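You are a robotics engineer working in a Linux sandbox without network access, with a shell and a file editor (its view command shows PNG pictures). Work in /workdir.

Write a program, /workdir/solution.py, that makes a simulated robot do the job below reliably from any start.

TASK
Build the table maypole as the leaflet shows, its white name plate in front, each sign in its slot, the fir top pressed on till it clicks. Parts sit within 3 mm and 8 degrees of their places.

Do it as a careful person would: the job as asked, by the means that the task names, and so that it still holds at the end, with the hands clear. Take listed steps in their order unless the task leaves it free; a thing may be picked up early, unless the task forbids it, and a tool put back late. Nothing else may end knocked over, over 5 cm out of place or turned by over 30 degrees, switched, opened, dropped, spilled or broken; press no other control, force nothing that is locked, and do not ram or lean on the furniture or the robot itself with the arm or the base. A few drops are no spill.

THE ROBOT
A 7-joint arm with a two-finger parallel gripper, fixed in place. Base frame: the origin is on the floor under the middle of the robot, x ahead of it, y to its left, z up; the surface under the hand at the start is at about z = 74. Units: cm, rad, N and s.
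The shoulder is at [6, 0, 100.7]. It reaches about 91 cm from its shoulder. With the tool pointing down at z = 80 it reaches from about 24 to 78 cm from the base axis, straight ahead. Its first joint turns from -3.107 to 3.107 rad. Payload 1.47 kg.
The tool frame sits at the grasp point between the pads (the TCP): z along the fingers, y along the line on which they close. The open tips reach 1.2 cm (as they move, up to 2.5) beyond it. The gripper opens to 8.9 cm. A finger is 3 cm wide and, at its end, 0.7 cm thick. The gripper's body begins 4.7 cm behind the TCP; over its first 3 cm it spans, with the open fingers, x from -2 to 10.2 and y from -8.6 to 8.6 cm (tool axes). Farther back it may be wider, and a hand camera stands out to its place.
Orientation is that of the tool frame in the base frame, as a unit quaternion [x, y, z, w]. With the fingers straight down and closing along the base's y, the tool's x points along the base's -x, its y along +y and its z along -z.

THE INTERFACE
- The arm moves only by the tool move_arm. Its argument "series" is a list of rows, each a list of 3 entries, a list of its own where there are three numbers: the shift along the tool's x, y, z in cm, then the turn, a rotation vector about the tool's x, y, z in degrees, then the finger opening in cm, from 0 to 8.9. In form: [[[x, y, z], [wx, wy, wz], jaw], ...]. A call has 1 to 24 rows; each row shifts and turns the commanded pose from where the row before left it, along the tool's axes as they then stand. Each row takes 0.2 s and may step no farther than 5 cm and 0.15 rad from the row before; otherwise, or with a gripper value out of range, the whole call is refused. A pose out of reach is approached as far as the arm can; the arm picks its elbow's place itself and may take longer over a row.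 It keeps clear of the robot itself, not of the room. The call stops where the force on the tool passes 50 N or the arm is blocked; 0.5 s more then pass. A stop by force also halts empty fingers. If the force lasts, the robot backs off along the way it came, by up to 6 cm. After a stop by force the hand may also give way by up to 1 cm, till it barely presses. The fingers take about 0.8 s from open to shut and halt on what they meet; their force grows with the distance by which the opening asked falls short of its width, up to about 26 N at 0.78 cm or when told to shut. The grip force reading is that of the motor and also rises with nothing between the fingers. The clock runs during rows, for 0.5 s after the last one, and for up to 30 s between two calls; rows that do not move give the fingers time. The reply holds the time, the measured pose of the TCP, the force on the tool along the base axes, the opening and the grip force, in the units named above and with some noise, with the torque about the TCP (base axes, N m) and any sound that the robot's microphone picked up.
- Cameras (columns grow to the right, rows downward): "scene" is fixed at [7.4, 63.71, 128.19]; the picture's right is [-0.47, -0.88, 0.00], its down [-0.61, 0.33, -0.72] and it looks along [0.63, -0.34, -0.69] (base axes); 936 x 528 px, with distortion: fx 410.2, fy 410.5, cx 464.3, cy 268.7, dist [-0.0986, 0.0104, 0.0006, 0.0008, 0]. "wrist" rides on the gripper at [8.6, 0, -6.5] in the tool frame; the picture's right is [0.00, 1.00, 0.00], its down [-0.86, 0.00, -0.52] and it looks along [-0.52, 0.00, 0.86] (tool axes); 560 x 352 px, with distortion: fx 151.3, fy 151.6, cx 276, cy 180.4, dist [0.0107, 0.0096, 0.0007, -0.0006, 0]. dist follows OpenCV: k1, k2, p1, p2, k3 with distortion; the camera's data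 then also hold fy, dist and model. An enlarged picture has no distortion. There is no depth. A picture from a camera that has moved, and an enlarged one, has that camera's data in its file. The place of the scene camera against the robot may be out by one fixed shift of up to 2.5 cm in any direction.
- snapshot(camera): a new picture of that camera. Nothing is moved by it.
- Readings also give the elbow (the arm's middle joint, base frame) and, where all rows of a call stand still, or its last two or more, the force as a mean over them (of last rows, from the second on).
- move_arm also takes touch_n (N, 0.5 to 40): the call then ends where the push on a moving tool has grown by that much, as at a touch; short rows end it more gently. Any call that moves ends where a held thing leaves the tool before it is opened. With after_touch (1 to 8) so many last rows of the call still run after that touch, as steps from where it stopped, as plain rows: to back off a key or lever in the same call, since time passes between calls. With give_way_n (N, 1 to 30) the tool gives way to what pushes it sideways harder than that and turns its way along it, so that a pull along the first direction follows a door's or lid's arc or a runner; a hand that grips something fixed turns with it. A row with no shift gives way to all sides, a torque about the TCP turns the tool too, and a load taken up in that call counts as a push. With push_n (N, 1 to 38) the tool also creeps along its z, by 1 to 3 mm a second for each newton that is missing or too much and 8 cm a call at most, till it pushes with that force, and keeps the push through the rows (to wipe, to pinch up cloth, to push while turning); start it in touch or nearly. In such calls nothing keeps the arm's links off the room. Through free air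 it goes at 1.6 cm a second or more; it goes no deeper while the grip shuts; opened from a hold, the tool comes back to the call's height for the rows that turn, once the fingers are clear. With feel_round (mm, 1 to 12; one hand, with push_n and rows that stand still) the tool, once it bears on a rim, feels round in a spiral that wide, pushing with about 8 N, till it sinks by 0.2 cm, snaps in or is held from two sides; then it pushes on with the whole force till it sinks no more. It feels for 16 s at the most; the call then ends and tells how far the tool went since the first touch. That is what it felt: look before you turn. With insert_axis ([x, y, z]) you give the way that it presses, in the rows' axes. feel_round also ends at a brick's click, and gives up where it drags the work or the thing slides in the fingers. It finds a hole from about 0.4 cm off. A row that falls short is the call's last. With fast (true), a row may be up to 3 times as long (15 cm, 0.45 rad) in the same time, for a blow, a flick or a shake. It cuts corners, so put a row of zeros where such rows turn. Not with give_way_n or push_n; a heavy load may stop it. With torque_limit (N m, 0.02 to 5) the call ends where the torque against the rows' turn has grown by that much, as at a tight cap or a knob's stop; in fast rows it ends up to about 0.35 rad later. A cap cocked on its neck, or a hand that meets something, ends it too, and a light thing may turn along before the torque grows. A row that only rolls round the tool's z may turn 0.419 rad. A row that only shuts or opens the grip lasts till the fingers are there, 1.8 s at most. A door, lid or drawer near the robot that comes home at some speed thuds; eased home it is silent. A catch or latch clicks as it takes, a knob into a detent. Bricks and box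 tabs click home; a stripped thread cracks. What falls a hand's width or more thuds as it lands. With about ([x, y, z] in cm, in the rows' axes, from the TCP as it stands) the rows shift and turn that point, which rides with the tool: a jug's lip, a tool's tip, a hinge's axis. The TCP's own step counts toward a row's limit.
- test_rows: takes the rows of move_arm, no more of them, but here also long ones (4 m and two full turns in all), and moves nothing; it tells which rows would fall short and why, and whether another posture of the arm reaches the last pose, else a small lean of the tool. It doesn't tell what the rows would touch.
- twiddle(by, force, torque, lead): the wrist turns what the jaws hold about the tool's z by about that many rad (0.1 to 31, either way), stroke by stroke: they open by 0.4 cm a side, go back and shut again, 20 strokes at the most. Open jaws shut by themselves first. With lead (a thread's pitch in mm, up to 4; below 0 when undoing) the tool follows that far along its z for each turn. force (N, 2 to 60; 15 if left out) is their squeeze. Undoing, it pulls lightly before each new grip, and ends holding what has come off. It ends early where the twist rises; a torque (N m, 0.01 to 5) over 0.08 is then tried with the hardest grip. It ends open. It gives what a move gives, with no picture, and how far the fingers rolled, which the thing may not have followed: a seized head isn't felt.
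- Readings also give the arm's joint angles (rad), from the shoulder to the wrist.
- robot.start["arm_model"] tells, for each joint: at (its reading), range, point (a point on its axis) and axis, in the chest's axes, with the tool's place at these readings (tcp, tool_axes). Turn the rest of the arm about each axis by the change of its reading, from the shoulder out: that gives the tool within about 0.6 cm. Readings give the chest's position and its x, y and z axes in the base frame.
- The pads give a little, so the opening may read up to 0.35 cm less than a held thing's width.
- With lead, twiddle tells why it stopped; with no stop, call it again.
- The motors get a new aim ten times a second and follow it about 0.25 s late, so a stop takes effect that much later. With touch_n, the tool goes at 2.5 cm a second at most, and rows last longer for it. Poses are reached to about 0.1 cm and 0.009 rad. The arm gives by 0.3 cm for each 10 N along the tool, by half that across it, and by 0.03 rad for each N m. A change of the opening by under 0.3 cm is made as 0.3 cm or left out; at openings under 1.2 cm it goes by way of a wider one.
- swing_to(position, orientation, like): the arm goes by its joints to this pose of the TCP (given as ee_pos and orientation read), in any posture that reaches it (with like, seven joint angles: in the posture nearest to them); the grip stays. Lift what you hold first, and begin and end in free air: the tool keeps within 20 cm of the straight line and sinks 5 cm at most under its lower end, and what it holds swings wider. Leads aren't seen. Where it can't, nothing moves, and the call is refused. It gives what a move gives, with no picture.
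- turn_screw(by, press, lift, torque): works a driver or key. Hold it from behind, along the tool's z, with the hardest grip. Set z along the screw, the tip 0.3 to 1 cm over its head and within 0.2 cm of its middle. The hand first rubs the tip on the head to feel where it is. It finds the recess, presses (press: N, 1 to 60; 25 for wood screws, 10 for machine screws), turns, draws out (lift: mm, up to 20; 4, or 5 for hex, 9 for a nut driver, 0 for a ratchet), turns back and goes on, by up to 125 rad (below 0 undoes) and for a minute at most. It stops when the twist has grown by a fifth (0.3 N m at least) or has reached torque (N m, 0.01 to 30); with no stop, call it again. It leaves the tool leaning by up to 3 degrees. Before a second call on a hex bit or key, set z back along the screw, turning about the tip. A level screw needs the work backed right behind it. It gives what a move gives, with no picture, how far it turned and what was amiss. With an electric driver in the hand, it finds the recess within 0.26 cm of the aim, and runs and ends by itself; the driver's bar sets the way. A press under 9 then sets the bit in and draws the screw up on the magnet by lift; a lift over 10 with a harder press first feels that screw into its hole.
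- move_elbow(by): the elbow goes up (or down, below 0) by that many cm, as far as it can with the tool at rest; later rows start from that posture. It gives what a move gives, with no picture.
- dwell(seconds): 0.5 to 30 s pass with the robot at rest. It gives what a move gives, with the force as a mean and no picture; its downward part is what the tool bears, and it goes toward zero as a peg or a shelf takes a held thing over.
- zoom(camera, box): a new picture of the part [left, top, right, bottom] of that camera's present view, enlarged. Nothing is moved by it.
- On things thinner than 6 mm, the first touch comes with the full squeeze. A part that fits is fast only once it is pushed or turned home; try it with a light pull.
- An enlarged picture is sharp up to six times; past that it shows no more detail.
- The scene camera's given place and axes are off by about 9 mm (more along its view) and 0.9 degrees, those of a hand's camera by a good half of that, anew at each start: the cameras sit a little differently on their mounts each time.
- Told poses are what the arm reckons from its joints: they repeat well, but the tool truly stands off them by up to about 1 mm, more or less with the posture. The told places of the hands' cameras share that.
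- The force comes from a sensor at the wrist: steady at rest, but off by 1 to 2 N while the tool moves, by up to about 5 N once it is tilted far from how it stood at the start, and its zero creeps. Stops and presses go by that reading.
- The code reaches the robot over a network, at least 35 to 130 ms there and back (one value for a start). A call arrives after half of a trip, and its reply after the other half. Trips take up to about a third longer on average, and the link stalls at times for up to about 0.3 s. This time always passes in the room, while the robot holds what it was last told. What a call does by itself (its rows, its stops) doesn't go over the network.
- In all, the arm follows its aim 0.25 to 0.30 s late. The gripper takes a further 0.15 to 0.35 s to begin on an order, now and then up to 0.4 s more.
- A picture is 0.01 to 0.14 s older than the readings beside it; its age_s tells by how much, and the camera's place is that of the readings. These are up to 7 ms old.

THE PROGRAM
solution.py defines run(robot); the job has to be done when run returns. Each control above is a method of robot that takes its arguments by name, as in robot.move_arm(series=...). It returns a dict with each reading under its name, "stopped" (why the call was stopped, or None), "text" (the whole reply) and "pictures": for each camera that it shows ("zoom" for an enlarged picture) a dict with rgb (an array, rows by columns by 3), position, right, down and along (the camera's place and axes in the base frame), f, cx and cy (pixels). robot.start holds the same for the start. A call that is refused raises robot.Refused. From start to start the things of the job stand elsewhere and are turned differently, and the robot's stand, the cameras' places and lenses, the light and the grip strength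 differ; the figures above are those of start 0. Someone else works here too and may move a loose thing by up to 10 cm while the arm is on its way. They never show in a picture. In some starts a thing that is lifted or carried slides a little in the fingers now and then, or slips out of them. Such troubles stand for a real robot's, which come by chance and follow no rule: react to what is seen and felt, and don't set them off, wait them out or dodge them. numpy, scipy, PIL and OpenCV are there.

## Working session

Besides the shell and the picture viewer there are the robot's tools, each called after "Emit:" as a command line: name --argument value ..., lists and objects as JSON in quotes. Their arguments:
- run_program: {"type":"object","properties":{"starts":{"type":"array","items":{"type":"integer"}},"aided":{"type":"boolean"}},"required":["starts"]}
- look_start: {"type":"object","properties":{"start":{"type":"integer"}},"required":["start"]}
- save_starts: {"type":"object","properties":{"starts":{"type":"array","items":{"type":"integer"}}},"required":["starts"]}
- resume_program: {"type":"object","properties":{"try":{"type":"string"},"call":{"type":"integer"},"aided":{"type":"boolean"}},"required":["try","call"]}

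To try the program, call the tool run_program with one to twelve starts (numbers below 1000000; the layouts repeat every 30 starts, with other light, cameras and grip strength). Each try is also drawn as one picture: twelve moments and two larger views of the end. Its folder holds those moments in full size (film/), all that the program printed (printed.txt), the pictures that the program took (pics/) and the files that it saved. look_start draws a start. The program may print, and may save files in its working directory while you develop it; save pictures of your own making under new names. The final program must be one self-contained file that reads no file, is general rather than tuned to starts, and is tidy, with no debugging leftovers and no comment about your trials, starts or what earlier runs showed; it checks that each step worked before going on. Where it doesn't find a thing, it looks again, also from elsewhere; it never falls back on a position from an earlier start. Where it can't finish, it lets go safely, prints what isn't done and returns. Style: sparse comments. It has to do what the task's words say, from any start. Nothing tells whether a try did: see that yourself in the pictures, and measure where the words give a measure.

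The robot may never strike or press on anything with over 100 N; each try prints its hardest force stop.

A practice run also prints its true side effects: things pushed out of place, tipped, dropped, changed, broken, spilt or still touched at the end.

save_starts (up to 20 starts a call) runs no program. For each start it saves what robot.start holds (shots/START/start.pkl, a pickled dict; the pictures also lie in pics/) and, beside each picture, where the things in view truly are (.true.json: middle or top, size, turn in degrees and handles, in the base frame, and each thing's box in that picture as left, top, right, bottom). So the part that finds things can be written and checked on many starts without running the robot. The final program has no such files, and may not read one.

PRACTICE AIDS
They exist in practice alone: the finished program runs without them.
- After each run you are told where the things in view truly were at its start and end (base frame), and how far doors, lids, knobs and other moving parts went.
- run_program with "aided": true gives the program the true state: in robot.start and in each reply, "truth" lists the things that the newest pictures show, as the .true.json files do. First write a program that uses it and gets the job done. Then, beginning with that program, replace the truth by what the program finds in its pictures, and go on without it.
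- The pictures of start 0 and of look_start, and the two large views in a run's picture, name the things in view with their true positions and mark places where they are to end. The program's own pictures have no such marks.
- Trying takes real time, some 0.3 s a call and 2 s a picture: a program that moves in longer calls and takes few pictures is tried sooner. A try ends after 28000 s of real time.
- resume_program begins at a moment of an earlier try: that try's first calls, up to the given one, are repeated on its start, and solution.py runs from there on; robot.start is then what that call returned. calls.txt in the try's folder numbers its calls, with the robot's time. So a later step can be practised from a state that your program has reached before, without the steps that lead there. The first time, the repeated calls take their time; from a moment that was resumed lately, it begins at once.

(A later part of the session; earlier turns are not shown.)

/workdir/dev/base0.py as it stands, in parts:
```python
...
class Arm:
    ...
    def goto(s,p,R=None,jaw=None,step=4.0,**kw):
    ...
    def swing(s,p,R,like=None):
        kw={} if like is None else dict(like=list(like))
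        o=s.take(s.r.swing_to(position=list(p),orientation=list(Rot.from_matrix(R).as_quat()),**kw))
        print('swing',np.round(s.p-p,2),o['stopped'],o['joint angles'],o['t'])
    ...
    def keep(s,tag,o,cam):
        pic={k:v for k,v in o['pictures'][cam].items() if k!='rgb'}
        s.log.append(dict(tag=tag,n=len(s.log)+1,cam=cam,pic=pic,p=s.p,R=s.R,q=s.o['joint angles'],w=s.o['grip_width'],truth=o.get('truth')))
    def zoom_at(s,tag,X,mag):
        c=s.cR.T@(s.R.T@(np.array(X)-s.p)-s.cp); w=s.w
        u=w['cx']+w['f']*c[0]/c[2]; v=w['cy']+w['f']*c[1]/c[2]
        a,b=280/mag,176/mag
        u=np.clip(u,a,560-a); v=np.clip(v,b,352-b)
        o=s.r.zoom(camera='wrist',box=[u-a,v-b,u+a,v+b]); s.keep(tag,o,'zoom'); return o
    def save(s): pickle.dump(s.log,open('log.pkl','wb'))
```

View /workdir/dev/a.png

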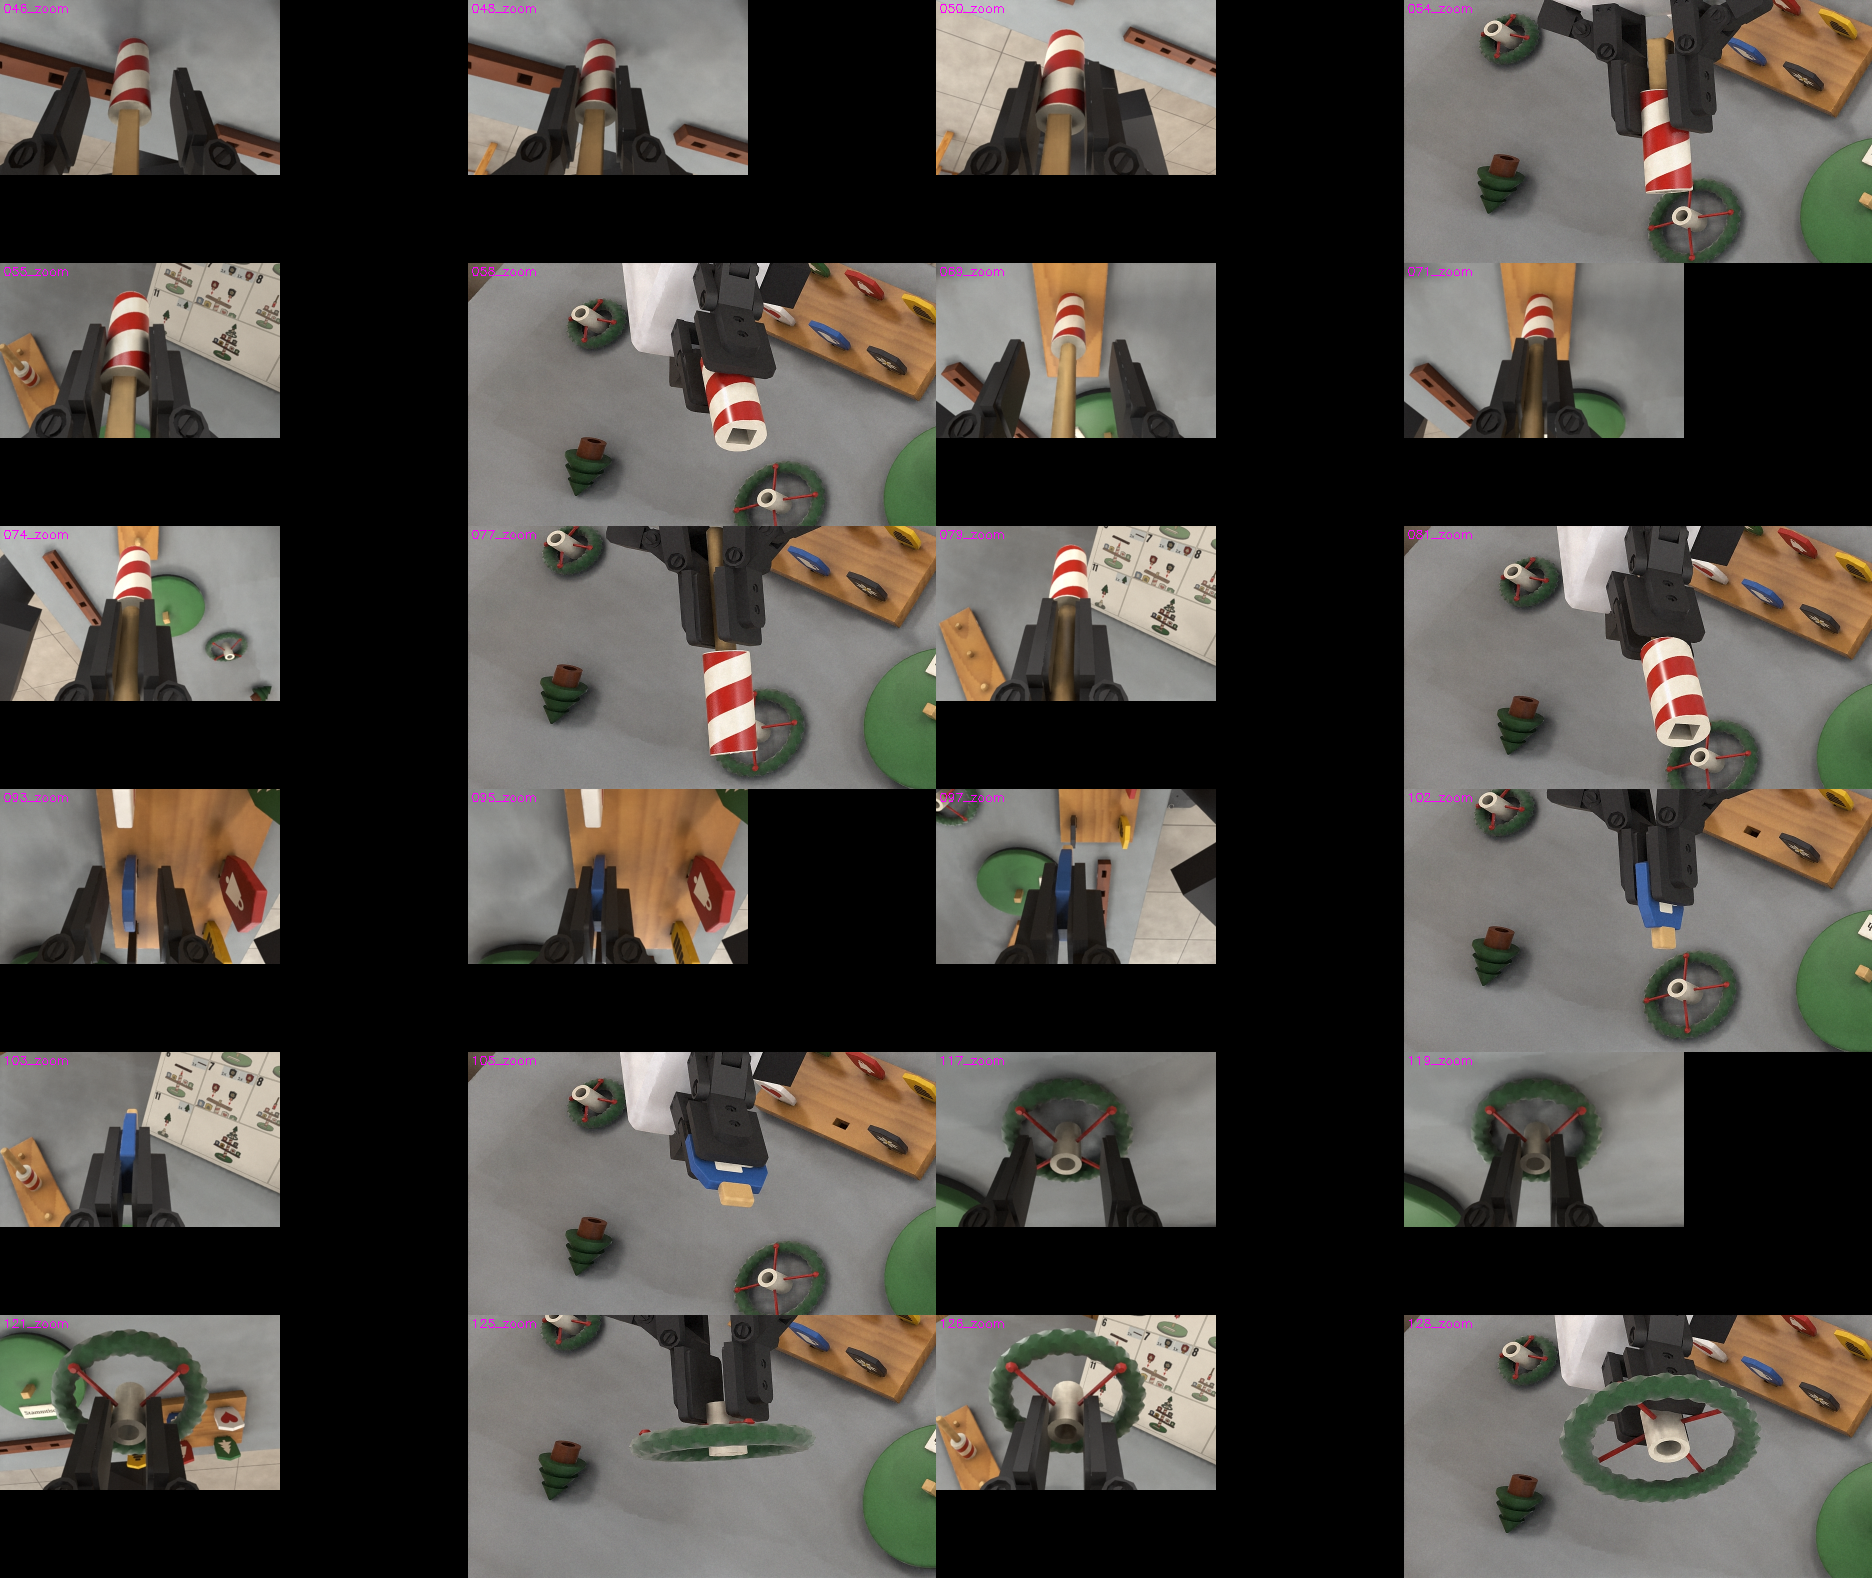

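```bash
cd /workdir; cat > dev/col.py <<'E'
import cv2,numpy as np,pickle,json
def S(f,ref,pts):
    im=cv2.imread(f)[:,:,::-1].astype(float)
    g=lambda x,y: im[y-1:y+2,x-1:x+2].reshape(-1,3).mean(0)
    r=g(*ref); print(f[-12:],'table',r.round())
    for n,(x,y) in pts.items():
        c=g(x,y); k=c/r; print('   %-10s'%n,c.round(),'chroma',(k/k.sum()).round(2),'L %.2f'%k.mean())
P='runs/005_start2/pics/%03d_zoom.png'
S(P%23,(60,60),dict(foot=(280,60),foot2=(420,180),pegtop=(280,210),pegside=(280,180),plate=(215,260),finger=(90,290)))
S(P%46,(100,100),dict(red=(290,75),red2=(290,130),cream=(290,100),cream2=(245,200),tan=(270,250),tan2=(310,250),top=(290,315)))
S(P%64,(100,100),dict(arm=(230,170),armside=(230,143),slot=(185,166),board=(400,40)))
S(P%83,(20,330),dict(wr=(90,120),wr2=(280,290),hub=(285,150),hubtop=(240,228),spoke=(400,112)))
S(P%105,(450,100),dict(fir=(300,210),fir2=(225,100),trunk=(360,260),holder=(30,150),hside=(50,55)))
S(P%112,(100,330),dict(red=(230,220),redtop=(240,265),yel=(55,260),grn=(552,50),hold=(200,50)))
P='runs/006_start3/pics/%03d_zoom.png'
S(P%93,(50,100),dict(blue=(258,200),white=(248,40),red=(460,170),yel=(420,300),hold=(370,100),finger=(160,250)))
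S(P%46,(450,100),dict(red=(265,130),cream=(265,160),tan=(255,280),arm=(150,165)))
S(P%74,(450,150),dict(red=(262,100),cream=(262,78),tan=(255,290),arm=(120,110),foot=(370,150)))
S(P%117,(450,100),dict(wr=(260,125),hub=(262,220),hubtop=(235,280)))
for s in range(30):
    d=pickle.load(open(f'shots/{s}/start.pkl','rb')); w=d['pictures']['wrist']
    names=[t['name'].split()[0] for t in json.load(open(f'shots/{s}/pics/000_wrist.true.json'))['things'] if t['name'].endswith('sign')]
    print(s,w['f'],w['cx'],w['cy'],w['dist'][:2],w['rgb'].shape[:2],''.join(n[:2] for n in names),w['rgb'].reshape(-1,3).mean(0).round())
E
python3 dev/col.py; python3 - <<'E'
import cv2,numpy as np,pickle
ims=[cv2.resize(pickle.load(open(f'/workdir/shots/{s}/start.pkl','rb'))['pictures']['wrist']['rgb'][:,:,::-1],(373,235),interpolation=cv2.INTER_AREA) for s in range(30)]
cv2.imwrite('/workdir/dev/a.png',np.vstack([np.hstack(ims[i:i+5]) for i in range(0,30,5)]))
E
```

```text
023_zoom.png table [151. 145. 138.]
   foot       [65. 95. 56.] chroma [0.29 0.44 0.27] L 0.50
   foot2      [ 91. 119.  75.] chroma [0.31 0.42 0.28] L 0.65
   pegtop     [200. 154.  94.] chroma [0.43 0.34 0.22] L 1.02
   pegside    [100.  76.  40.] chroma [0.45 0.35 0.2 ] L 0.49
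   plate      [146. 137. 126.] chroma [0.34 0.34 0.32] L 0.94
   finger     [31. 28. 22.] chroma [0.37 0.35 0.28] L 0.18
046_zoom.png table [146. 143. 136.]
   red        [148.  49.  44.] chroma [0.6  0.2  0.19] L 0.56
   red2       [174.  52.  47.] chroma [0.63 0.19 0.18] L 0.63
   cream      [225. 212. 186.] chroma [0.35 0.34 0.31] L 1.47
   cream2     [200. 181. 153.] chroma [0.36 0.34 0.3 ] L 1.26
   tan        [174. 137.  89.] chroma [0.43 0.34 0.23] L 0.94
   tan2       [205. 162. 102.] chroma [0.43 0.34 0.23] L 1.10
   top        [205. 161. 103.] chroma [0.43 0.34 0.23] L 1.10
064_zoom.png table [138. 132. 125.]
   arm        [106.  58.  37.] chroma [0.51 0.29 0.2 ] L 0.50
   armside    [53. 30. 21.] chroma [0.49 0.29 0.22] L 0.26
   slot       [24. 11.  6.] chroma [0.56 0.28 0.16] L 0.10
   board      [144.  92.  47.] chroma [0.5  0.33 0.18] L 0.70
083_zoom.png table [123. 120. 113.]
   wr         [45. 56. 39.] chroma [0.31 0.4  0.29] L 0.39
   wr2        [40. 57. 34.] chroma [0.29 0.43 0.28] L 0.37
   hub        [109.  95.  78.] chroma [0.37 0.34 0.29] L 0.79
   hubtop     [189. 173. 147.] chroma [0.36 0.34 0.3 ] L 1.43
   spoke      [132.  36.  30.] chroma [0.66 0.18 0.16] L 0.54
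105_zoom.png table [122. 116. 108.]
   fir        [60. 76. 54.] chroma [0.3 0.4 0.3] L 0.55
   fir2       [47. 63. 42.] chroma [0.29 0.41 0.29] L 0.44
   trunk      [77. 41. 27.] chroma [0.51 0.29 0.2 ] L 0.41
   holder     [150.  96.  49.] chroma [0.49 0.33 0.18] L 0.84
   hside      [86. 55. 28.] chroma [0.49 0.33 0.18] L 0.48
112_zoom.png table [132. 127. 118.]
   red        [100.  23.  12.] chroma [0.73 0.17 0.1 ] L 0.35
   redtop     [145.  54.  48.] chroma [0.57 0.22 0.21] L 0.64
   yel        [125.  77.   8.] chroma [0.58 0.38 0.04] L 0.54
   grn        [38. 51. 21.] chroma [0.33 0.46 0.21] L 0.29
   hold       [145.  93.  50.] chroma [0.48 0.33 0.19] L 0.75
093_zoom.png table [144. 146. 144.]
   blue       [ 47.  67. 104.] chroma [0.22 0.3  0.48] L 0.50
   white      [238. 229. 216.] chroma [0.35 0.33 0.32] L 1.57
   red        [80. 27. 18.] chroma [0.65 0.21 0.14] L 0.29
   yel        [68. 47. 19.] chroma [0.51 0.35 0.14] L 0.31
   hold       [158. 109.  65.] chroma [0.48 0.32 0.2 ] L 0.76
   finger     [40. 37. 33.] chroma [0.37 0.33 0.3 ] L 0.25
046_zoom.png table [140. 140. 137.]
   red        [115.  30.  26.] chroma [0.67 0.17 0.16] L 0.41
   cream      [170. 160. 143.] chroma [0.36 0.34 0.31] L 1.13
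   tan        [142. 110.  71.] chroma [0.44 0.34 0.22] L 0.77
   arm        [25. 22. 21.] chroma [0.37 0.32 0.31] L 0.16
074_zoom.png table [165. 166. 163.]
   red        [255. 255. 237.] chroma [0.34 0.34 0.32] L 1.51
   cream      [200.  59.  54.] chroma [0.64 0.19 0.17] L 0.63
   tan        [102.  82.  54.] chroma [0.43 0.34 0.23] L 0.48
   arm        [151. 112.  94.] chroma [0.42 0.31 0.27] L 0.72
   foot       [ 90. 134.  83.] chroma [0.29 0.44 0.27] L 0.62
117_zoom.png table [124. 122. 117.]
   wr         [63. 64. 62.] chroma [0.33 0.34 0.34] L 0.52
   hub        [68. 62. 52.] chroma [0.37 0.34 0.3 ] L 0.50
   hubtop     [137. 138. 135.] chroma [0.33 0.33 0.34] L 1.13
0 151.3 276.0 180.4 [0.0107 0.0096] (352, 560) blyewhgrrebl [133. 124. 103.]
1 151.3 276.0 180.4 [0.0107 0.0096] (352, 560) blyewhgrrebl [114. 102.  90.]
2 151.3 276.0 180.4 [0.0107 0.0096] (352, 560) blyewhgrrebl [117. 104.  88.]
3 151.3 276.0 180.4 [0.0107 0.0096] (352, 560) blyewhgrrebl [129. 118. 104.]
4 151.3 276.0 180.4 [0.0107 0.0096] (352, 560) blyewhgrrebl [126. 118.  98.]
5 151.3 276.0 180.4 [0.0107 0.0096] (352, 560) blyewhgrrebl [125. 113.  99.]
6 151.3 276.0 180.4 [0.0107 0.0096] (352, 560) blyewhgrrebl [123. 109.  93.]
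7 151.3 276.0 180.4 [0.0107 0.0096] (352, 560) blyewhgrrebl [123. 118. 105.]
8 151.3 276.0 180.4 [0.0107 0.0096] (352, 560) blyewhgrrebl [116. 105.  88.]
9 151.3 276.0 180.4 [0.0107 0.0096] (352, 560) blyewhgrrebl [122. 118. 109.]
10 151.3 276.0 180.4 [0.0107 0.0096] (352, 560) blyewhgrrebl [137. 121. 104.]
11 151.3 276.0 180.4 [0.0107 0.0096] (352, 560) blyewhgrrebl [116. 111. 101.]
12 151.3 276.0 180.4 [0.0107 0.0096] (352, 560) blyewhgrrebl [128. 114.  96.]
13 151.3 276.0 180.4 [0.0107 0.0096] (352, 560) blyewhgrrebl [121. 108.  95.]
14 151.3 276.0 180.4 [0.0107 0.0096] (352, 560) blyewhgrrebl [167. 155. 138.]
15 151.3 276.0 180.4 [0.0107 0.0096] (352, 560) blyewhgrrebl [118. 111. 100.]
16 151.3 276.0 180.4 [0.0107 0.0096] (352, 560) blyewhgrrebl [140. 120.  95.]
17 151.3 276.0 180.4 [0.0107 0.0096] (352, 560) blyewhgrrebl [101.  98.  91.]
18 151.3 276.0 180.4 [0.0107 0.0096] (352, 560) blyewhgrrebl [132. 123. 118.]
19 151.3 276.0 180.4 [0.0107 0.0096] (352, 560) blyewhgrrebl [156. 147. 133.]
20 151.3 276.0 180.4 [0.0107 0.0096] (352, 560) blyewhgrrebl [133. 119. 105.]
21 151.3 276.0 180.4 [0.0107 0.0096] (352, 560) blyewhgrrebl [113.  99.  79.]
22 151.3 276.0 180.4 [0.0107 0.0096] (352, 560) blyewhgrrebl [134. 128. 114.]
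23 151.3 276.0 180.4 [0.0107 0.0096] (352, 560) blyewhgrrebl [129. 114.  97.]
24 151.3 276.0 180.4 [0.0107 0.0096] (352, 560) blyewhgrrebl [151. 139. 122.]
25 151.3 276.0 180.4 [0.0107 0.0096] (352, 560) blyewhgrrebl [116. 109.  98.]
26 151.3 276.0 180.4 [0.0107 0.0096] (352, 560) blyewhgrrebl [58. 51. 41.]
27 151.3 276.0 180.4 [0.0107 0.0096] (352, 560) blyewhgrrebl [112. 109. 103.]
28 151.3 276.0 180.4 [0.0107 0.0096] (352, 560) blyewhgrrebl [124. 116. 105.]
29 151.3 276.0 180.4 [0.0107 0.0096] (352, 560) blyewhgrrebl [159. 150. 130.]
```

View /workdir/dev/a.png

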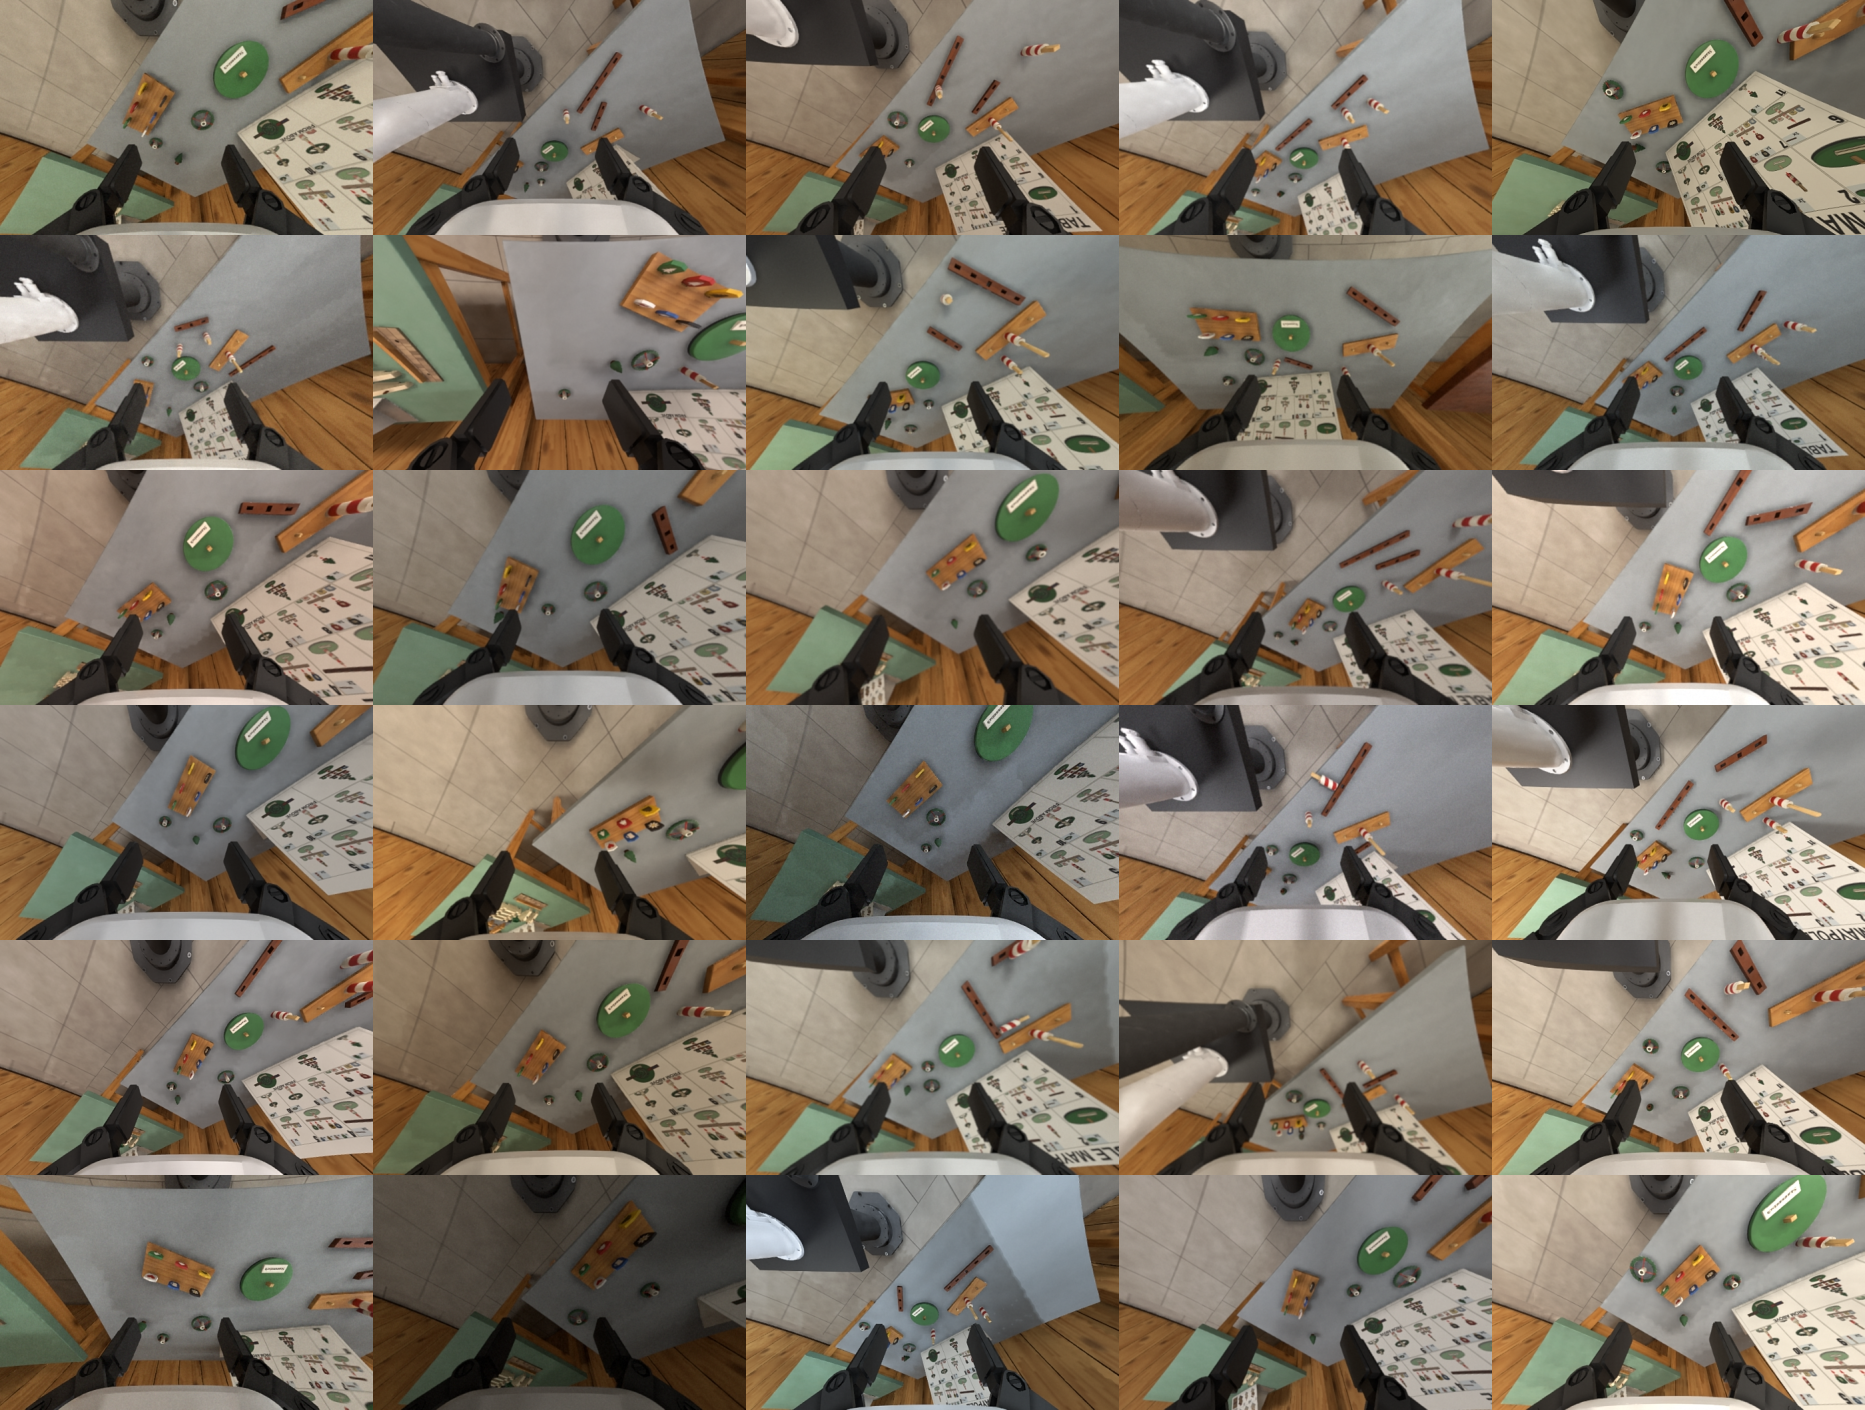

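```bash
cd /workdir; mkdir -p src; cat > src/a_geom.py <<'E'
"""Builds the table maypole. Lengths are in cm, angles in rad; poses are 4 x 4 matrices."""
import itertools

import cv2
import numpy as np
from scipy.optimize import least_squares
from scipy.spatial import cKDTree
from scipy.spatial.transform import Rotation

UP = np.array([0.0, 0.0, 1.0])


class Trouble(Exception):
    """A step did not work out and may be tried again."""


# ---------------------------------------------------------------- geometry

def pose(p=(0, 0, 0), R=None):
    T = np.eye(4)
    T[:3, 3] = p
    if R is not None:
        T[:3, :3] = R
    return T


def rot(vector):
    return cv2.Rodrigues(np.asarray(vector, float))[0]


def rotvec(R):
    return Rotation.from_matrix(R).as_rotvec()


def shift(x=0.0, y=0.0, z=0.0):
    return pose((x, y, z))


def turn(x=0.0, y=0.0, z=0.0):
    return pose(R=rot((x, y, z)))


def inv(T):
    return pose(-T[:3, :3].T @ T[:3, 3], T[:3, :3].T)


def apply(T, points):
    return np.asarray(points, float) @ T[:3, :3].T + T[:3, 3]


def unit(v):
    return v / np.maximum(np.linalg.norm(v, axis=-1, keepdims=True), 1e-12)


def dot(a, b):
    return np.einsum('...i,...i->...', a, b)


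def wrap(angle, period=2 * np.pi):
    return (angle + period / 2) % period - period / 2


def heading(v):
    return np.arctan2(v[1], v[0])


def lean(T):
    return np.arccos(np.clip(T[2, 2], -1, 1))


def apart(A, B):
    """Distance and angle between two poses."""
    return np.linalg.norm(A[:3, 3] - B[:3, 3]), np.linalg.norm(rotvec(A[:3, :3].T @ B[:3, :3]))


def blend(A, B, t):
    return pose(A[:3, 3] + t * (B[:3, 3] - A[:3, 3]), A[:3, :3] @ rot(t * rotvec(A[:3, :3].T @ B[:3, :3])))


def hand_pose(p, azimuth, tilt=0.0):
    """Fingers down, camera side towards the azimuth, fingers leaning that way by tilt."""
    return pose(p) @ turn(z=azimuth) @ turn(y=-tilt) @ turn(x=np.pi)


def ramp(x, zero, one):
    return np.clip((x - zero) / (one - zero), 0, 1)


def grid(*axes):
    return np.array(list(itertools.product(*axes)), float)


class Chain:
    """Kinematics of the arm."""

    def __init__(self, start):
        model = start['arm_model']
        chest = pose(start['chest position'], np.array(start['chest axes']).T)
        self.at = np.array(model['at'])
        self.low, self.high = np.array(model['range']).T
        self.points = apply(chest, model['point'])
        self.axes = unit(np.array(model['axis']) @ chest[:3, :3].T)
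        self.tool = chest @ pose(model['tcp'], Rotation.from_matrix(np.array(model['tool_axes']).T).as_matrix())
        self.shoulder = self.points[0]

    def forward(self, q):
        """The tool's pose, and a point and the axis of each joint."""
        R, p = np.eye(3), np.zeros(3)
        points, axes = np.empty((7, 3)), np.empty((7, 3))
        for i in range(7):
            points[i], axes[i] = R @ self.points[i] + p, R @ self.axes[i]
            R = R @ rot(self.axes[i] * (q[i] - self.at[i]))
            p = points[i] - R @ self.points[i]
        return pose(p, R) @ self.tool, points, axes

    def bearing(self, p):
        return heading(np.asarray(p)[:2] - self.shoulder[:2])

    def solve(self, T, q=None):
        """Joints that reach T with the elbow up and room to spare, or None."""
        fresh = q is None
        if fresh:
            q = np.array([self.bearing(T[:3, 3] - 22 * T[:3, 2]), 0.3, 0, 1.7, 0, 1.1, 0])
            first = self.forward(q)[0]
            q[6] = wrap(heading(first[:3, 1]) - heading(T[:3, 1]))
        q = np.array(q, float)
        q[2] = 0.0
        free = [0, 1, 3, 4, 5, 6]
        for _ in range(30):
            now, points, axes = self.forward(q)
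            error = np.r_[(T[:3, 3] - now[:3, 3]) / 30, cv2.Rodrigues(T[:3, :3] @ now[:3, :3].T)[0].ravel()]
            if error @ error < 1e-7:
                if fresh:
                    q[6] = wrap(q[6])
                inside = np.all(q > self.low + 0.12) and np.all(q < self.high - 0.12)
                return q if inside and 0.62 < q[3] < 2.85 else None
            J = np.hstack([np.cross(axes, now[:3, 3] - points) / 30, axes]).T[:, free]
            step = np.linalg.solve(J.T @ J + 1e-3 * np.eye(6), J.T @ error)
            q[free] += step * min(1.0, 0.5 / np.abs(step).max())
        return None
E
cat > dev/t1.py <<'E'
import pickle,time
exec(open('src/a_geom.py').read())
d=pickle.load(open('shots/2/start.pkl','rb')); C=Chain(d)
for l in pickle.load(open('runs/005_start2/log.pkl','rb'))[11::6]:
    T=C.forward(np.array(l['q']))[0]; print((T[:3,3]-l['p']).round(2), rotvec(T[:3,:3]@l['R'].T).round(3))
for q4 in (0.2,0.3,0.4,0.5,0.62,0.8): 
    P=C.forward(np.array([0,0.5,0,q4,0,1,0]))[1]; print(q4,np.linalg.norm(P[5]-P[0]))
t=time.time();n=0
for z in (76,80,90,100,106,112,120):
    row=[]
    for tilt in (-30,-15,0,15,30,45,60,90):
        rs=[r for r in range(15,100,1) if C.solve(hand_pose([6+r,0,z],0,np.radians(tilt))) is not None]; n+=85
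        row.append(f'{tilt}:{min(rs)}-{max(rs)}' if rs else '-')
    print(z,row)
print((time.time()-t)/n)
E
python3 dev/t1.py
cat src/a_geom.py dev/base0.py > solution.py; cat >> solution.py <<'E'
def run(robot):
    a=Arm(robot); C=Chain(robot.start); TT={}
    def upd(o):
        for t in o['truth']: TT[(t['name'],round(t['centre'][0]/3),round(t['centre'][1]/3))]=t
    upd(robot.start)
    def sw(T):
        q=C.solve(T)
        if q is None: print('no ik',T[:3,3]); return False
        try: a.swing(T[:3,3],T[:3,:3],q)
        except robot.Refused as e: print('REFUSED',e); a.goto(T[:3,3],T[:3,:3])
        return True
    def zoom(tag,box):
        o=robot.zoom(camera='wrist',box=box); a.keep(tag,o,'zoom'); upd(o)
    a.goto([a.p[0],a.p[1],112])
    az=0.7
    sw(hand_pose([6+44*np.cos(az),44*np.sin(az),120],az,0.45)); zoom('over',[0,0,560,352])
    f=np.array([t for t in TT.values() if t['name']=='maypole foot'][0]['centre']); yaw=np.radians([t for t in TT.values() if t['name']=='maypole foot'][0]['yaw'])
    F=pose([f[0],f[1],74])@turn(z=yaw)
    for u,v,z,tilt in [(-24,-12,36,0.4),(-22,2,34,0.4),(0,6,36,0.35),(22,2,34,0.4),(24,-12,36,0.4),(0,-14,36,0.35)]:
        p=apply(F,[u,v,z])
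        for k in range(10):
            if sw(hand_pose(p,C.bearing(p),tilt)): break
            p[:2]-=2*unit(p[:2]-[6,0])
        zoom('survey',[110,0,450,213])
    b=C.bearing(f)
    for d,tilt,z in [(0,0,92),(-2,0,92),(2,0,92),(0,0.6,92),(0,0,83)]:
        T=hand_pose([f[0],f[1],76],b+d,tilt)@shift(z=76-z)
        if tilt==0 and d!=0:
            a.goto(T[:3,3],hand_pose(f,b)[:3,:3]); a.goto(T[:3,3],T[:3,:3])
        else: sw(T)
        upd(a.zoom_at('calib',f,2.7 if z>90 else 1.7))
    a.goto([f[0],f[1],96])
    for t in sorted(TT.values(),key=lambda t:C.bearing(t['centre'])):
        name=t['name']
        if name in('leaflet','sign holder','peg board','maypole foot'): continue
        c=np.array(t['centre']); top=t['foot_top_z'][1]
        for d in (0.6,-0.6):
            for tilt in (0,0.3,0.6,0.8):
                T=hand_pose([c[0],c[1],top],C.bearing(c),tilt)@turn(z=d)@shift(z=-5)
                T[2,3]=max(T[2,3],90.5 if 'pole' in name or 'arm' in name else 84)
                if C.solve(T) is not None: break
            if d>0:
                if a.p[2]<90: a.goto(a.p-8*a.R[:,2])
                if not sw(T@shift(z=-6)): sw(T)
            a.goto(T[:3,3],T[:3,:3])
            a.zoom_at(name,c,{'long cross arm':2,'short cross arm':3,'striped pole tip':3.5,'large wreath':3.5}.get(name,5))
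    a.save(); pickle.dump(list(TT.values()),open('truth.pkl','wb'))
    print(' '*2500)
E
```

```text
[-0.08  0.06  0.03] [-0. -0.  0.]
[-0.   -0.03 -0.05] [-0.001  0.001 -0.001]
[-0.07  0.01 -0.06] [-0.001  0.001  0.002]
[ 0.01 -0.03 -0.01] [ 0.001 -0.    -0.003]
[-0.03 -0.05 -0.06] [-0.001  0.     0.001]
0.2 64.56495564050309
0.3 64.80550070165486
0.4 64.88517140458652
0.5 64.80376453954686
0.62 64.49377517252202
0.8 63.597205939113266
76 ['-30:17-58', '-15:24-65', '0:31-72', '15:37-78', '30:41-83', '45:42-86', '60:42-86', '90:64-80']
80 ['-30:17-58', '-15:23-65', '0:30-71', '15:37-78', '30:42-83', '45:44-86', '60:43-87', '90:63-82']
90 ['-30:15-57', '-15:18-63', '0:26-70', '15:34-77', '30:41-83', '45:46-87', '60:48-89', '90:59-86']
100 ['-30:15-53', '-15:15-60', '0:15-67', '15:22-74', '30:34-81', '45:43-86', '60:48-89', '90:49-88']
106 ['-30:15-51', '-15:15-57', '0:15-64', '15:15-72', '30:15-79', '45:38-84', '60:45-88', '90:48-89']
112 ['-30:15-47', '-15:15-53', '0:15-61', '15:15-69', '30:15-76', '45:16-82', '60:40-87', '90:47-89']
120 ['-30:15-40', '-15:15-47', '0:15-54', '15:15-63', '30:15-71', '45:16-79', '60:20-84', '90:44-88']
0.0017229093223058876
```

Emit:
run_program --starts '[10,22,26,27,4,6]' --aided true

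```text
start 10: the program ran to its end; ended at 125 s after 106 calls; force stops 0; side effects: none; picture: runs/007_start10/film.png
truly, at the start (base frame, cm): striped pole section middle [18.4, 68.0, 78.2], turned -81.0 degrees; long cross arm middle [12.3, 44.7, 74.6], turned 114.0 degrees; striped pole section middle [5.5, 45.3, 75.1], turned 107.0 degrees; short cross arm middle [32.7, 49.0, 74.6], turned 87.0 degrees; striped pole tip middle [33.8, 63.3, 81.4], turned -46.0 degrees; blue stein sign middle [65.0, 14.6, 77.0], turned -53.0 degrees; yellow skep sign middle [55.8, 16.1, 77.0], turned -53.0 degrees; white heart sign middle [69.1, 9.2, 77.0], turned -53.0 degrees; green fir sign middle [64.0, 5.3, 77.0], turned -53.0 degrees; red bell sign middle [59.9, 10.7, 77.0], turned -53.0 degrees; black flower sign middle [60.9, 20.0, 77.0], turned -53.0 degrees; large wreath middle [56.0, 40.5, 75.4], turned -99.0 degrees; small wreath middle [80.2, 15.4, 75.4], turned 111.0 degrees; little fir top middle [68.2, 23.2, 76.8], turned -23.0 degrees; maypole foot middle [41.0, 35.4, 76.1], turned -45.0 degrees; sign holder middle [62.5, 12.7, 74.8], turned -53.0 degrees
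truly, at the end (base frame, cm): striped pole section middle [18.4, 68.0, 78.2], turned -81.0 degrees; long cross arm middle [12.3, 44.7, 74.6], turned 114.0 degrees; striped pole section middle [5.5, 45.3, 75.1], turned 107.0 degrees; short cross arm middle [32.7, 49.0, 74.6], turned 87.0 degrees; striped pole tip middle [33.8, 63.3, 81.4], turned -46.0 degrees; blue stein sign middle [65.0, 14.6, 77.0], turned -53.0 degrees; yellow skep sign middle [55.8, 16.1, 77.0], turned -53.0 degrees; white heart sign middle [69.1, 9.2, 77.0], turned -53.0 degrees; green fir sign middle [64.0, 5.3, 77.0], turned -53.0 degrees; red bell sign middle [59.9, 10.7, 77.0], turned -53.0 degrees; black flower sign middle [60.9, 20.0, 77.0], turned -53.0 degrees; large wreath middle [56.0, 40.5, 75.4], turned -99.0 degrees; small wreath middle [80.2, 15.4, 75.4], turned 111.0 degrees; little fir top middle [68.2, 23.2, 76.8], turned -23.0 degrees; peg board middle [33.8, 63.3, 75.2], turned -46.0 degrees; maypole foot middle [41.0, 35.4, 76.1], turned -45.0 degrees

start 22: the program ran to its end; ended at 126 s after 107 calls; force stops 0; side effects: none; picture: runs/007_start22/film.png
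truly, at the start (base frame, cm): striped pole section middle [13.7, 59.5, 79.4], turned 34.0 degrees; long cross arm middle [27.2, 56.5, 74.6], turned 45.0 degrees; striped pole section middle [30.3, 67.2, 75.1], turned 32.0 degrees; short cross arm middle [12.0, 61.0, 74.6], turned -62.0 degrees; striped pole tip middle [33.1, 74.7, 81.4], turned -52.0 degrees; blue stein sign middle [54.8, 23.2, 77.0], turned -44.0 degrees; yellow skep sign middle [45.4, 23.3, 77.0], turned -44.0 degrees; white heart sign middle [59.7, 18.5, 77.0], turned -44.0 degrees; green fir sign middle [55.3, 13.9, 77.0], turned -44.0 degrees; red bell sign middle [50.3, 18.6, 77.0], turned -44.0 degrees; black flower sign middle [49.8, 27.9, 77.0], turned -44.0 degrees; large wreath middle [59.9, 40.2, 75.4], turned 48.0 degrees; small wreath middle [48.3, 38.3, 75.4], turned -33.0 degrees; little fir top middle [61.0, 28.3, 76.8], turned -74.0 degrees; maypole foot middle [41.0, 49.5, 76.1], turned -45.0 degrees; sign holder middle [52.5, 20.9, 74.8], turned -44.0 degrees
truly, at the end (base frame, cm): striped pole section middle [13.7, 59.5, 79.4], turned 34.0 degrees; long cross arm middle [27.2, 56.5, 74.6], turned 45.0 degrees; striped pole section middle [30.3, 67.2, 75.1], turned 32.0 degrees; short cross arm middle [12.0, 61.0, 74.6], turned -62.0 degrees; striped pole tip middle [33.1, 74.7, 81.4], turned -52.0 degrees; blue stein sign middle [54.8, 23.2, 77.0], turned -44.0 degrees; yellow skep sign middle [45.4, 23.3, 77.0], turned -44.0 degrees; white heart sign middle [59.7, 18.5, 77.0], turned -44.0 degrees; green fir sign middle [55.3, 13.9, 77.0], turned -44.0 degrees; red bell sign middle [50.3, 18.6, 77.0], turned -44.0 degrees; black flower sign middle [49.8, 27.9, 77.0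], turned -44.0 degrees; large wreath middle [59.9, 40.2, 75.4], turned 48.0 degrees; small wreath middle [48.3, 38.3, 75.4], turned -33.0 degrees; little fir top middle [61.0, 28.3, 76.8], turned -74.0 degrees; peg board middle [33.1, 74.7, 75.2], turned -52.0 degrees; maypole foot middle [41.0, 49.5, 76.1], turned -45.0 degrees

start 26: the program crashed; ended at 5 s after 3 calls; force stops 0; side effects: none; picture: runs/007_start26/film.png
truly, at the start (base frame, cm): striped pole section middle [19.9, 67.6, 78.2], turned -82.0 degrees; long cross arm middle [9.4, 52.4, 74.6], turned -34.0 degrees; striped pole section middle [11.8, 60.5, 78.2], turned -12.0 degrees; short cross arm middle [16.1, 64.2, 74.6], turned -39.0 degrees; blue stein sign middle [44.4, 26.0, 77.0], turned -37.0 degrees; yellow skep sign middle [35.2, 25.0, 77.0], turned -37.0 degrees; white heart sign middle [49.9, 21.9, 77.0], turned -37.0 degrees; green fir sign middle [46.0, 16.8, 77.0], turned -37.0 degrees; red bell sign middle [40.6, 20.9, 77.0], turned -37.0 degrees; black flower sign middle [39.0, 30.1, 77.0], turned -37.0 degrees; large wreath middle [66.6, 17.8, 75.4], turned 25.0 degrees; small wreath middle [54.1, 40.8, 75.4], turned -32.0 degrees; little fir top middle [69.9, 27.9, 76.8], turned -43.0 degrees; sign holder middle [42.5, 23.4, 74.8], turned -37.0 degrees
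truly, at the end (base frame, cm): striped pole section middle [19.9, 67.6, 78.2], turned -82.0 degrees; long cross arm middle [9.4, 52.4, 74.6], turned -34.0 degrees; striped pole section middle [11.8, 60.5, 78.2], turned -12.0 degrees; short cross arm middle [16.1, 64.2, 74.6], turned -39.0 degrees; striped pole tip middle [16.1, 82.0, 81.4], turned -45.0 degrees; blue stein sign middle [44.4, 26.0, 77.0], turned -37.0 degrees; yellow skep sign middle [35.2, 25.0, 77.0], turned -37.0 degrees; white heart sign middle [49.9, 21.9, 77.0], turned -37.0 degrees; green fir sign middle [46.0, 16.8, 77.0], turned -37.0 degrees; red bell sign middle [40.6, 20.9, 77.0], turned -37.0 degrees; black flower sign middle [39.0, 30.1, 77.0], turned -37.0 degrees; large wreath middle [66.6, 17.8, 75.4], turned 25.0 degrees; small wreath middle [54.1, 40.8, 75.4], turned -32.0 degrees; little fir top middle [69.9, 27.9, 76.8], turned -43.0 degrees
goto [ 46.5   9.  112. ] err [ 0.05 -0.02 -0.01] [0. 0. 0.] None [1.644, -0.562, -1.031, 1.789, -0.476, 1.653, -2.496] 1.4
swing [0.04 0.06 0.  ] None [0.686, -0.426, 0.009, 1.948, 0.009, 1.171, -0.009] 5.0
Traceback (most recent call last):
  File "solution.py", line 200, in run
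    f=np.array([t for t in TT.values() if t['name']=='maypole foot'][0]['centre']); yaw=np.radians([t for t in TT.values() if t['name']=='maypole foot'][0]['yaw'])
               ~~~~~~~~~~~~~~~~~~~~~~~~~~~~~~~~~~~~~~~~~~~~~~~~~~~~~^^^
IndexError: list index out of range

start 27: the program ran to its end; ended at 124 s after 107 calls; force stops 0; side effects: none; picture: runs/007_start27/film.png
truly, at the start (base frame, cm): striped pole section middle [49.7, 50.4, 78.2], turned 92.0 degrees; long cross arm middle [15.5, 62.5, 74.6], turned 139.0 degrees; striped pole section middle [34.4, 73.7, 78.2], turned -128.0 degrees; short cross arm middle [28.8, 35.1, 74.6], turned 174.0 degrees; striped pole tip middle [27.9, 64.7, 81.4], turned -30.0 degrees; blue stein sign middle [58.9, 24.0, 77.0], turned -55.0 degrees; yellow skep sign middle [49.7, 25.8, 77.0], turned -55.0 degrees; white heart sign middle [62.8, 18.4, 77.0], turned -55.0 degrees; green fir sign middle [57.6, 14.7, 77.0], turned -55.0 degrees; red bell sign middle [53.6, 20.3, 77.0], turned -55.0 degrees; black flower sign middle [54.9, 29.5, 77.0], turned -55.0 degrees; large wreath middle [66.0, 35.6, 75.4], turned 53.0 degrees; small wreath middle [45.9, 13.5, 75.4], turned -46.0 degrees; little fir top middle [76.7, 32.4, 75.3], turned 23.0 degrees; peg board middle [27.9, 64.7, 75.2], turned -30.0 degrees; maypole foot middle [37.5, 46.0, 76.1], turned -45.0 degrees
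truly, at the end (base frame, cm): striped pole section middle [49.7, 50.4, 78.2], turned 92.0 degrees; long cross arm middle [15.5, 62.5, 74.6], turned 139.0 degrees; striped pole section middle [34.4, 73.7, 78.2], turned -128.0 degrees; short cross arm middle [28.8, 35.1, 74.6], turned 174.0 degrees; striped pole tip middle [27.9, 64.7, 81.4], turned -30.0 degrees; blue stein sign middle [58.9, 24.0, 77.0], turned -55.0 degrees; yellow skep sign middle [49.7, 25.8, 77.0], turned -55.0 degrees; white heart sign middle [62.8, 18.4, 77.0], turned -55.0 degrees; green fir sign middle [57.6, 14.7, 77.0], turned -55.0 degrees; red bell sign middle [53.6, 20.3, 77.0], turned -55.0 degrees; black flower sign middle [54.9, 29.5, 77.0], turned -55.0 degrees; large wreath middle [66.0, 35.6, 75.4], turned 53.0 degrees; small wreath middle [45.9, 13.5, 75.4], turned -46.0 degrees; little fir top middle [76.7, 32.4, 75.3], turned 23.0 degrees; peg board middle [27.9, 64.7, 75.2], turned -30.0 degrees; maypole foot middle [37.5, 46.0, 76.1], turned -45.0 degrees

start 4: the program ran to its end; ended at 128 s after 106 calls; force stops 0; side effects: none; picture: runs/007_start4/film.png
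truly, at the start (base frame, cm): striped pole section middle [11.3, 43.0, 79.4], turned 61.0 degrees; long cross arm middle [9.8, 43.8, 74.6], turned -46.0 degrees; striped pole section middle [26.7, 58.3, 78.2], turned 163.0 degrees; short cross arm middle [23.3, 47.6, 74.6], turned -130.0 degrees; striped pole tip middle [23.7, 69.7, 81.4], turned -59.0 degrees; blue stein sign middle [51.3, 25.4, 77.0], turned -71.0 degrees; yellow skep sign middle [43.0, 29.7, 77.0], turned -71.0 degrees; white heart sign middle [53.5, 19.0, 77.0], turned -71.0 degrees; green fir sign middle [47.5, 16.9, 77.0], turned -71.0 degrees; red bell sign middle [45.2, 23.3, 77.0], turned -71.0 degrees; black flower sign middle [49.1, 31.8, 77.0], turned -71.0 degrees; large wreath middle [76.5, 27.3, 75.4], turned 49.0 degrees; small wreath middle [39.0, 13.8, 75.4], turned -114.0 degrees; little fir top middle [62.6, 17.4, 75.3], turned 29.0 degrees; maypole foot middle [33.9, 42.4, 76.1], turned -45.0 degrees; sign holder middle [48.3, 24.4, 74.8], turned -71.0 degrees
truly, at the end (base frame, cm): striped pole section middle [11.3, 43.0, 79.4], turned 61.0 degrees; long cross arm middle [9.8, 43.8, 74.6], turned -46.0 degrees; striped pole section middle [26.7, 58.3, 78.2], turned 163.0 degrees; short cross arm middle [23.3, 47.6, 74.6], turned -130.0 degrees; striped pole tip middle [23.7, 69.7, 81.4], turned -59.0 degrees; blue stein sign middle [51.3, 25.4, 77.0], turned -71.0 degrees; yellow skep sign middle [43.0, 29.7, 77.0], turned -71.0 degrees; white heart sign middle [53.5, 19.0, 77.0], turned -71.0 degrees; green fir sign middle [47.5, 16.9, 77.0], turned -71.0 degrees; red bell sign middle [45.2, 23.3, 77.0], turned -71.0 degrees; black flower sign middle [49.1, 31.8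, 77.0], turned -71.0 degrees; large wreath middle [76.5, 27.3, 75.4], turned 49.0 degrees; small wreath middle [39.0, 13.8, 75.4], turned -114.0 degrees; little fir top middle [62.6, 17.4, 75.3], turned 29.0 degrees; maypole foot middle [33.9, 42.4, 76.1], turned -45.0 degrees; peg board middle [23.7, 69.7, 75.2], turned -59.0 degrees

start 6: the program crashed; ended at 5 s after 3 calls; force stops 0; side effects: none; picture: runs/007_start6/film.png
truly, at the start (base frame, cm): striped pole section middle [60.7, 33.6, 78.2], turned -107.0 degrees; long cross arm middle [38.5, 66.2, 74.6], turned -55.0 degrees; short cross arm middle [38.6, 46.5, 74.6], turned -171.0 degrees; blue stein sign middle [41.3, 14.1, 77.0], turned -110.0 degrees; yellow skep sign middle [37.6, 22.7, 77.0], turned -110.0 degrees; white heart sign middle [38.9, 7.7, 77.0], turned -110.0 degrees; green fir sign middle [32.9, 9.9, 77.0], turned -110.0 degrees; red bell sign middle [35.3, 16.3, 77.0], turned -110.0 degrees; black flower sign middle [43.6, 20.5, 77.0], turned -110.0 degrees; large wreath middle [57.0, 18.5, 75.4], turned 163.0 degrees; small wreath middle [75.0, -8.9, 75.4], turned 145.0 degrees; little fir top middle [58.2, 8.1, 76.8], turned -54.0 degrees; sign holder middle [38.3, 15.2, 74.8], turned -110.0 degrees
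truly, at the end (base frame, cm): striped pole section middle [60.7, 33.6, 78.2], turned -107.0 degrees; long cross arm middle [38.5, 66.2, 74.6], turned -55.0 degrees; striped pole section middle [65.5, 65.4, 78.2], turned -167.0 degrees; short cross arm middle [38.6, 46.5, 74.6], turned -171.0 degrees; striped pole tip middle [52.8, 68.9, 81.4], turned -90.0 degrees; blue stein sign middle [41.3, 14.1, 77.0], turned -110.0 degrees; yellow skep sign middle [37.6, 22.7, 77.0], turned -110.0 degrees; white heart sign middle [38.9, 7.7, 77.0], turned -110.0 degrees; green fir sign middle [32.9, 9.9, 77.0], turned -110.0 degrees; red bell sign middle [35.3, 16.3, 77.0], turned -110.0 degrees; black flower sign middle [43.6, 20.5, 77.0], turned -110.0 degrees; large wreath middle [57.0, 18.5, 75.4], turned 163.0 degrees; small wreath middle [75.0, -8.9, 75.4], turned 145.0 degrees; little fir top middle [58.2, 8.1, 76.8], turned -54.0 degrees
goto [ 44.6 -12.5 112. ] err [-0.07  0.    0.04] [-0.002 -0.002  0.   ] None [-1.88, -0.747, 1.009, 1.798, 0.623, 1.758, 2.255] 1.6
swing [ 0.03  0.01 -0.02] None [0.672, -0.426, 0.021, 1.95, 0.012, 1.171, -0.012] 5.2
Traceback (most recent call last):
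  File "solution.py", line 200, in run
    f=np.array([t for t in TT.values() if t['name']=='maypole foot'][0]['centre']); yaw=np.radians([t for t in TT.values() if t['name']=='maypole foot'][0]['yaw'])
               ~~~~~~~~~~~~~~~~~~~~~~~~~~~~~~~~~~~~~~~~~~~~~~~~~~~~~^^^
IndexError: list index out of range
```

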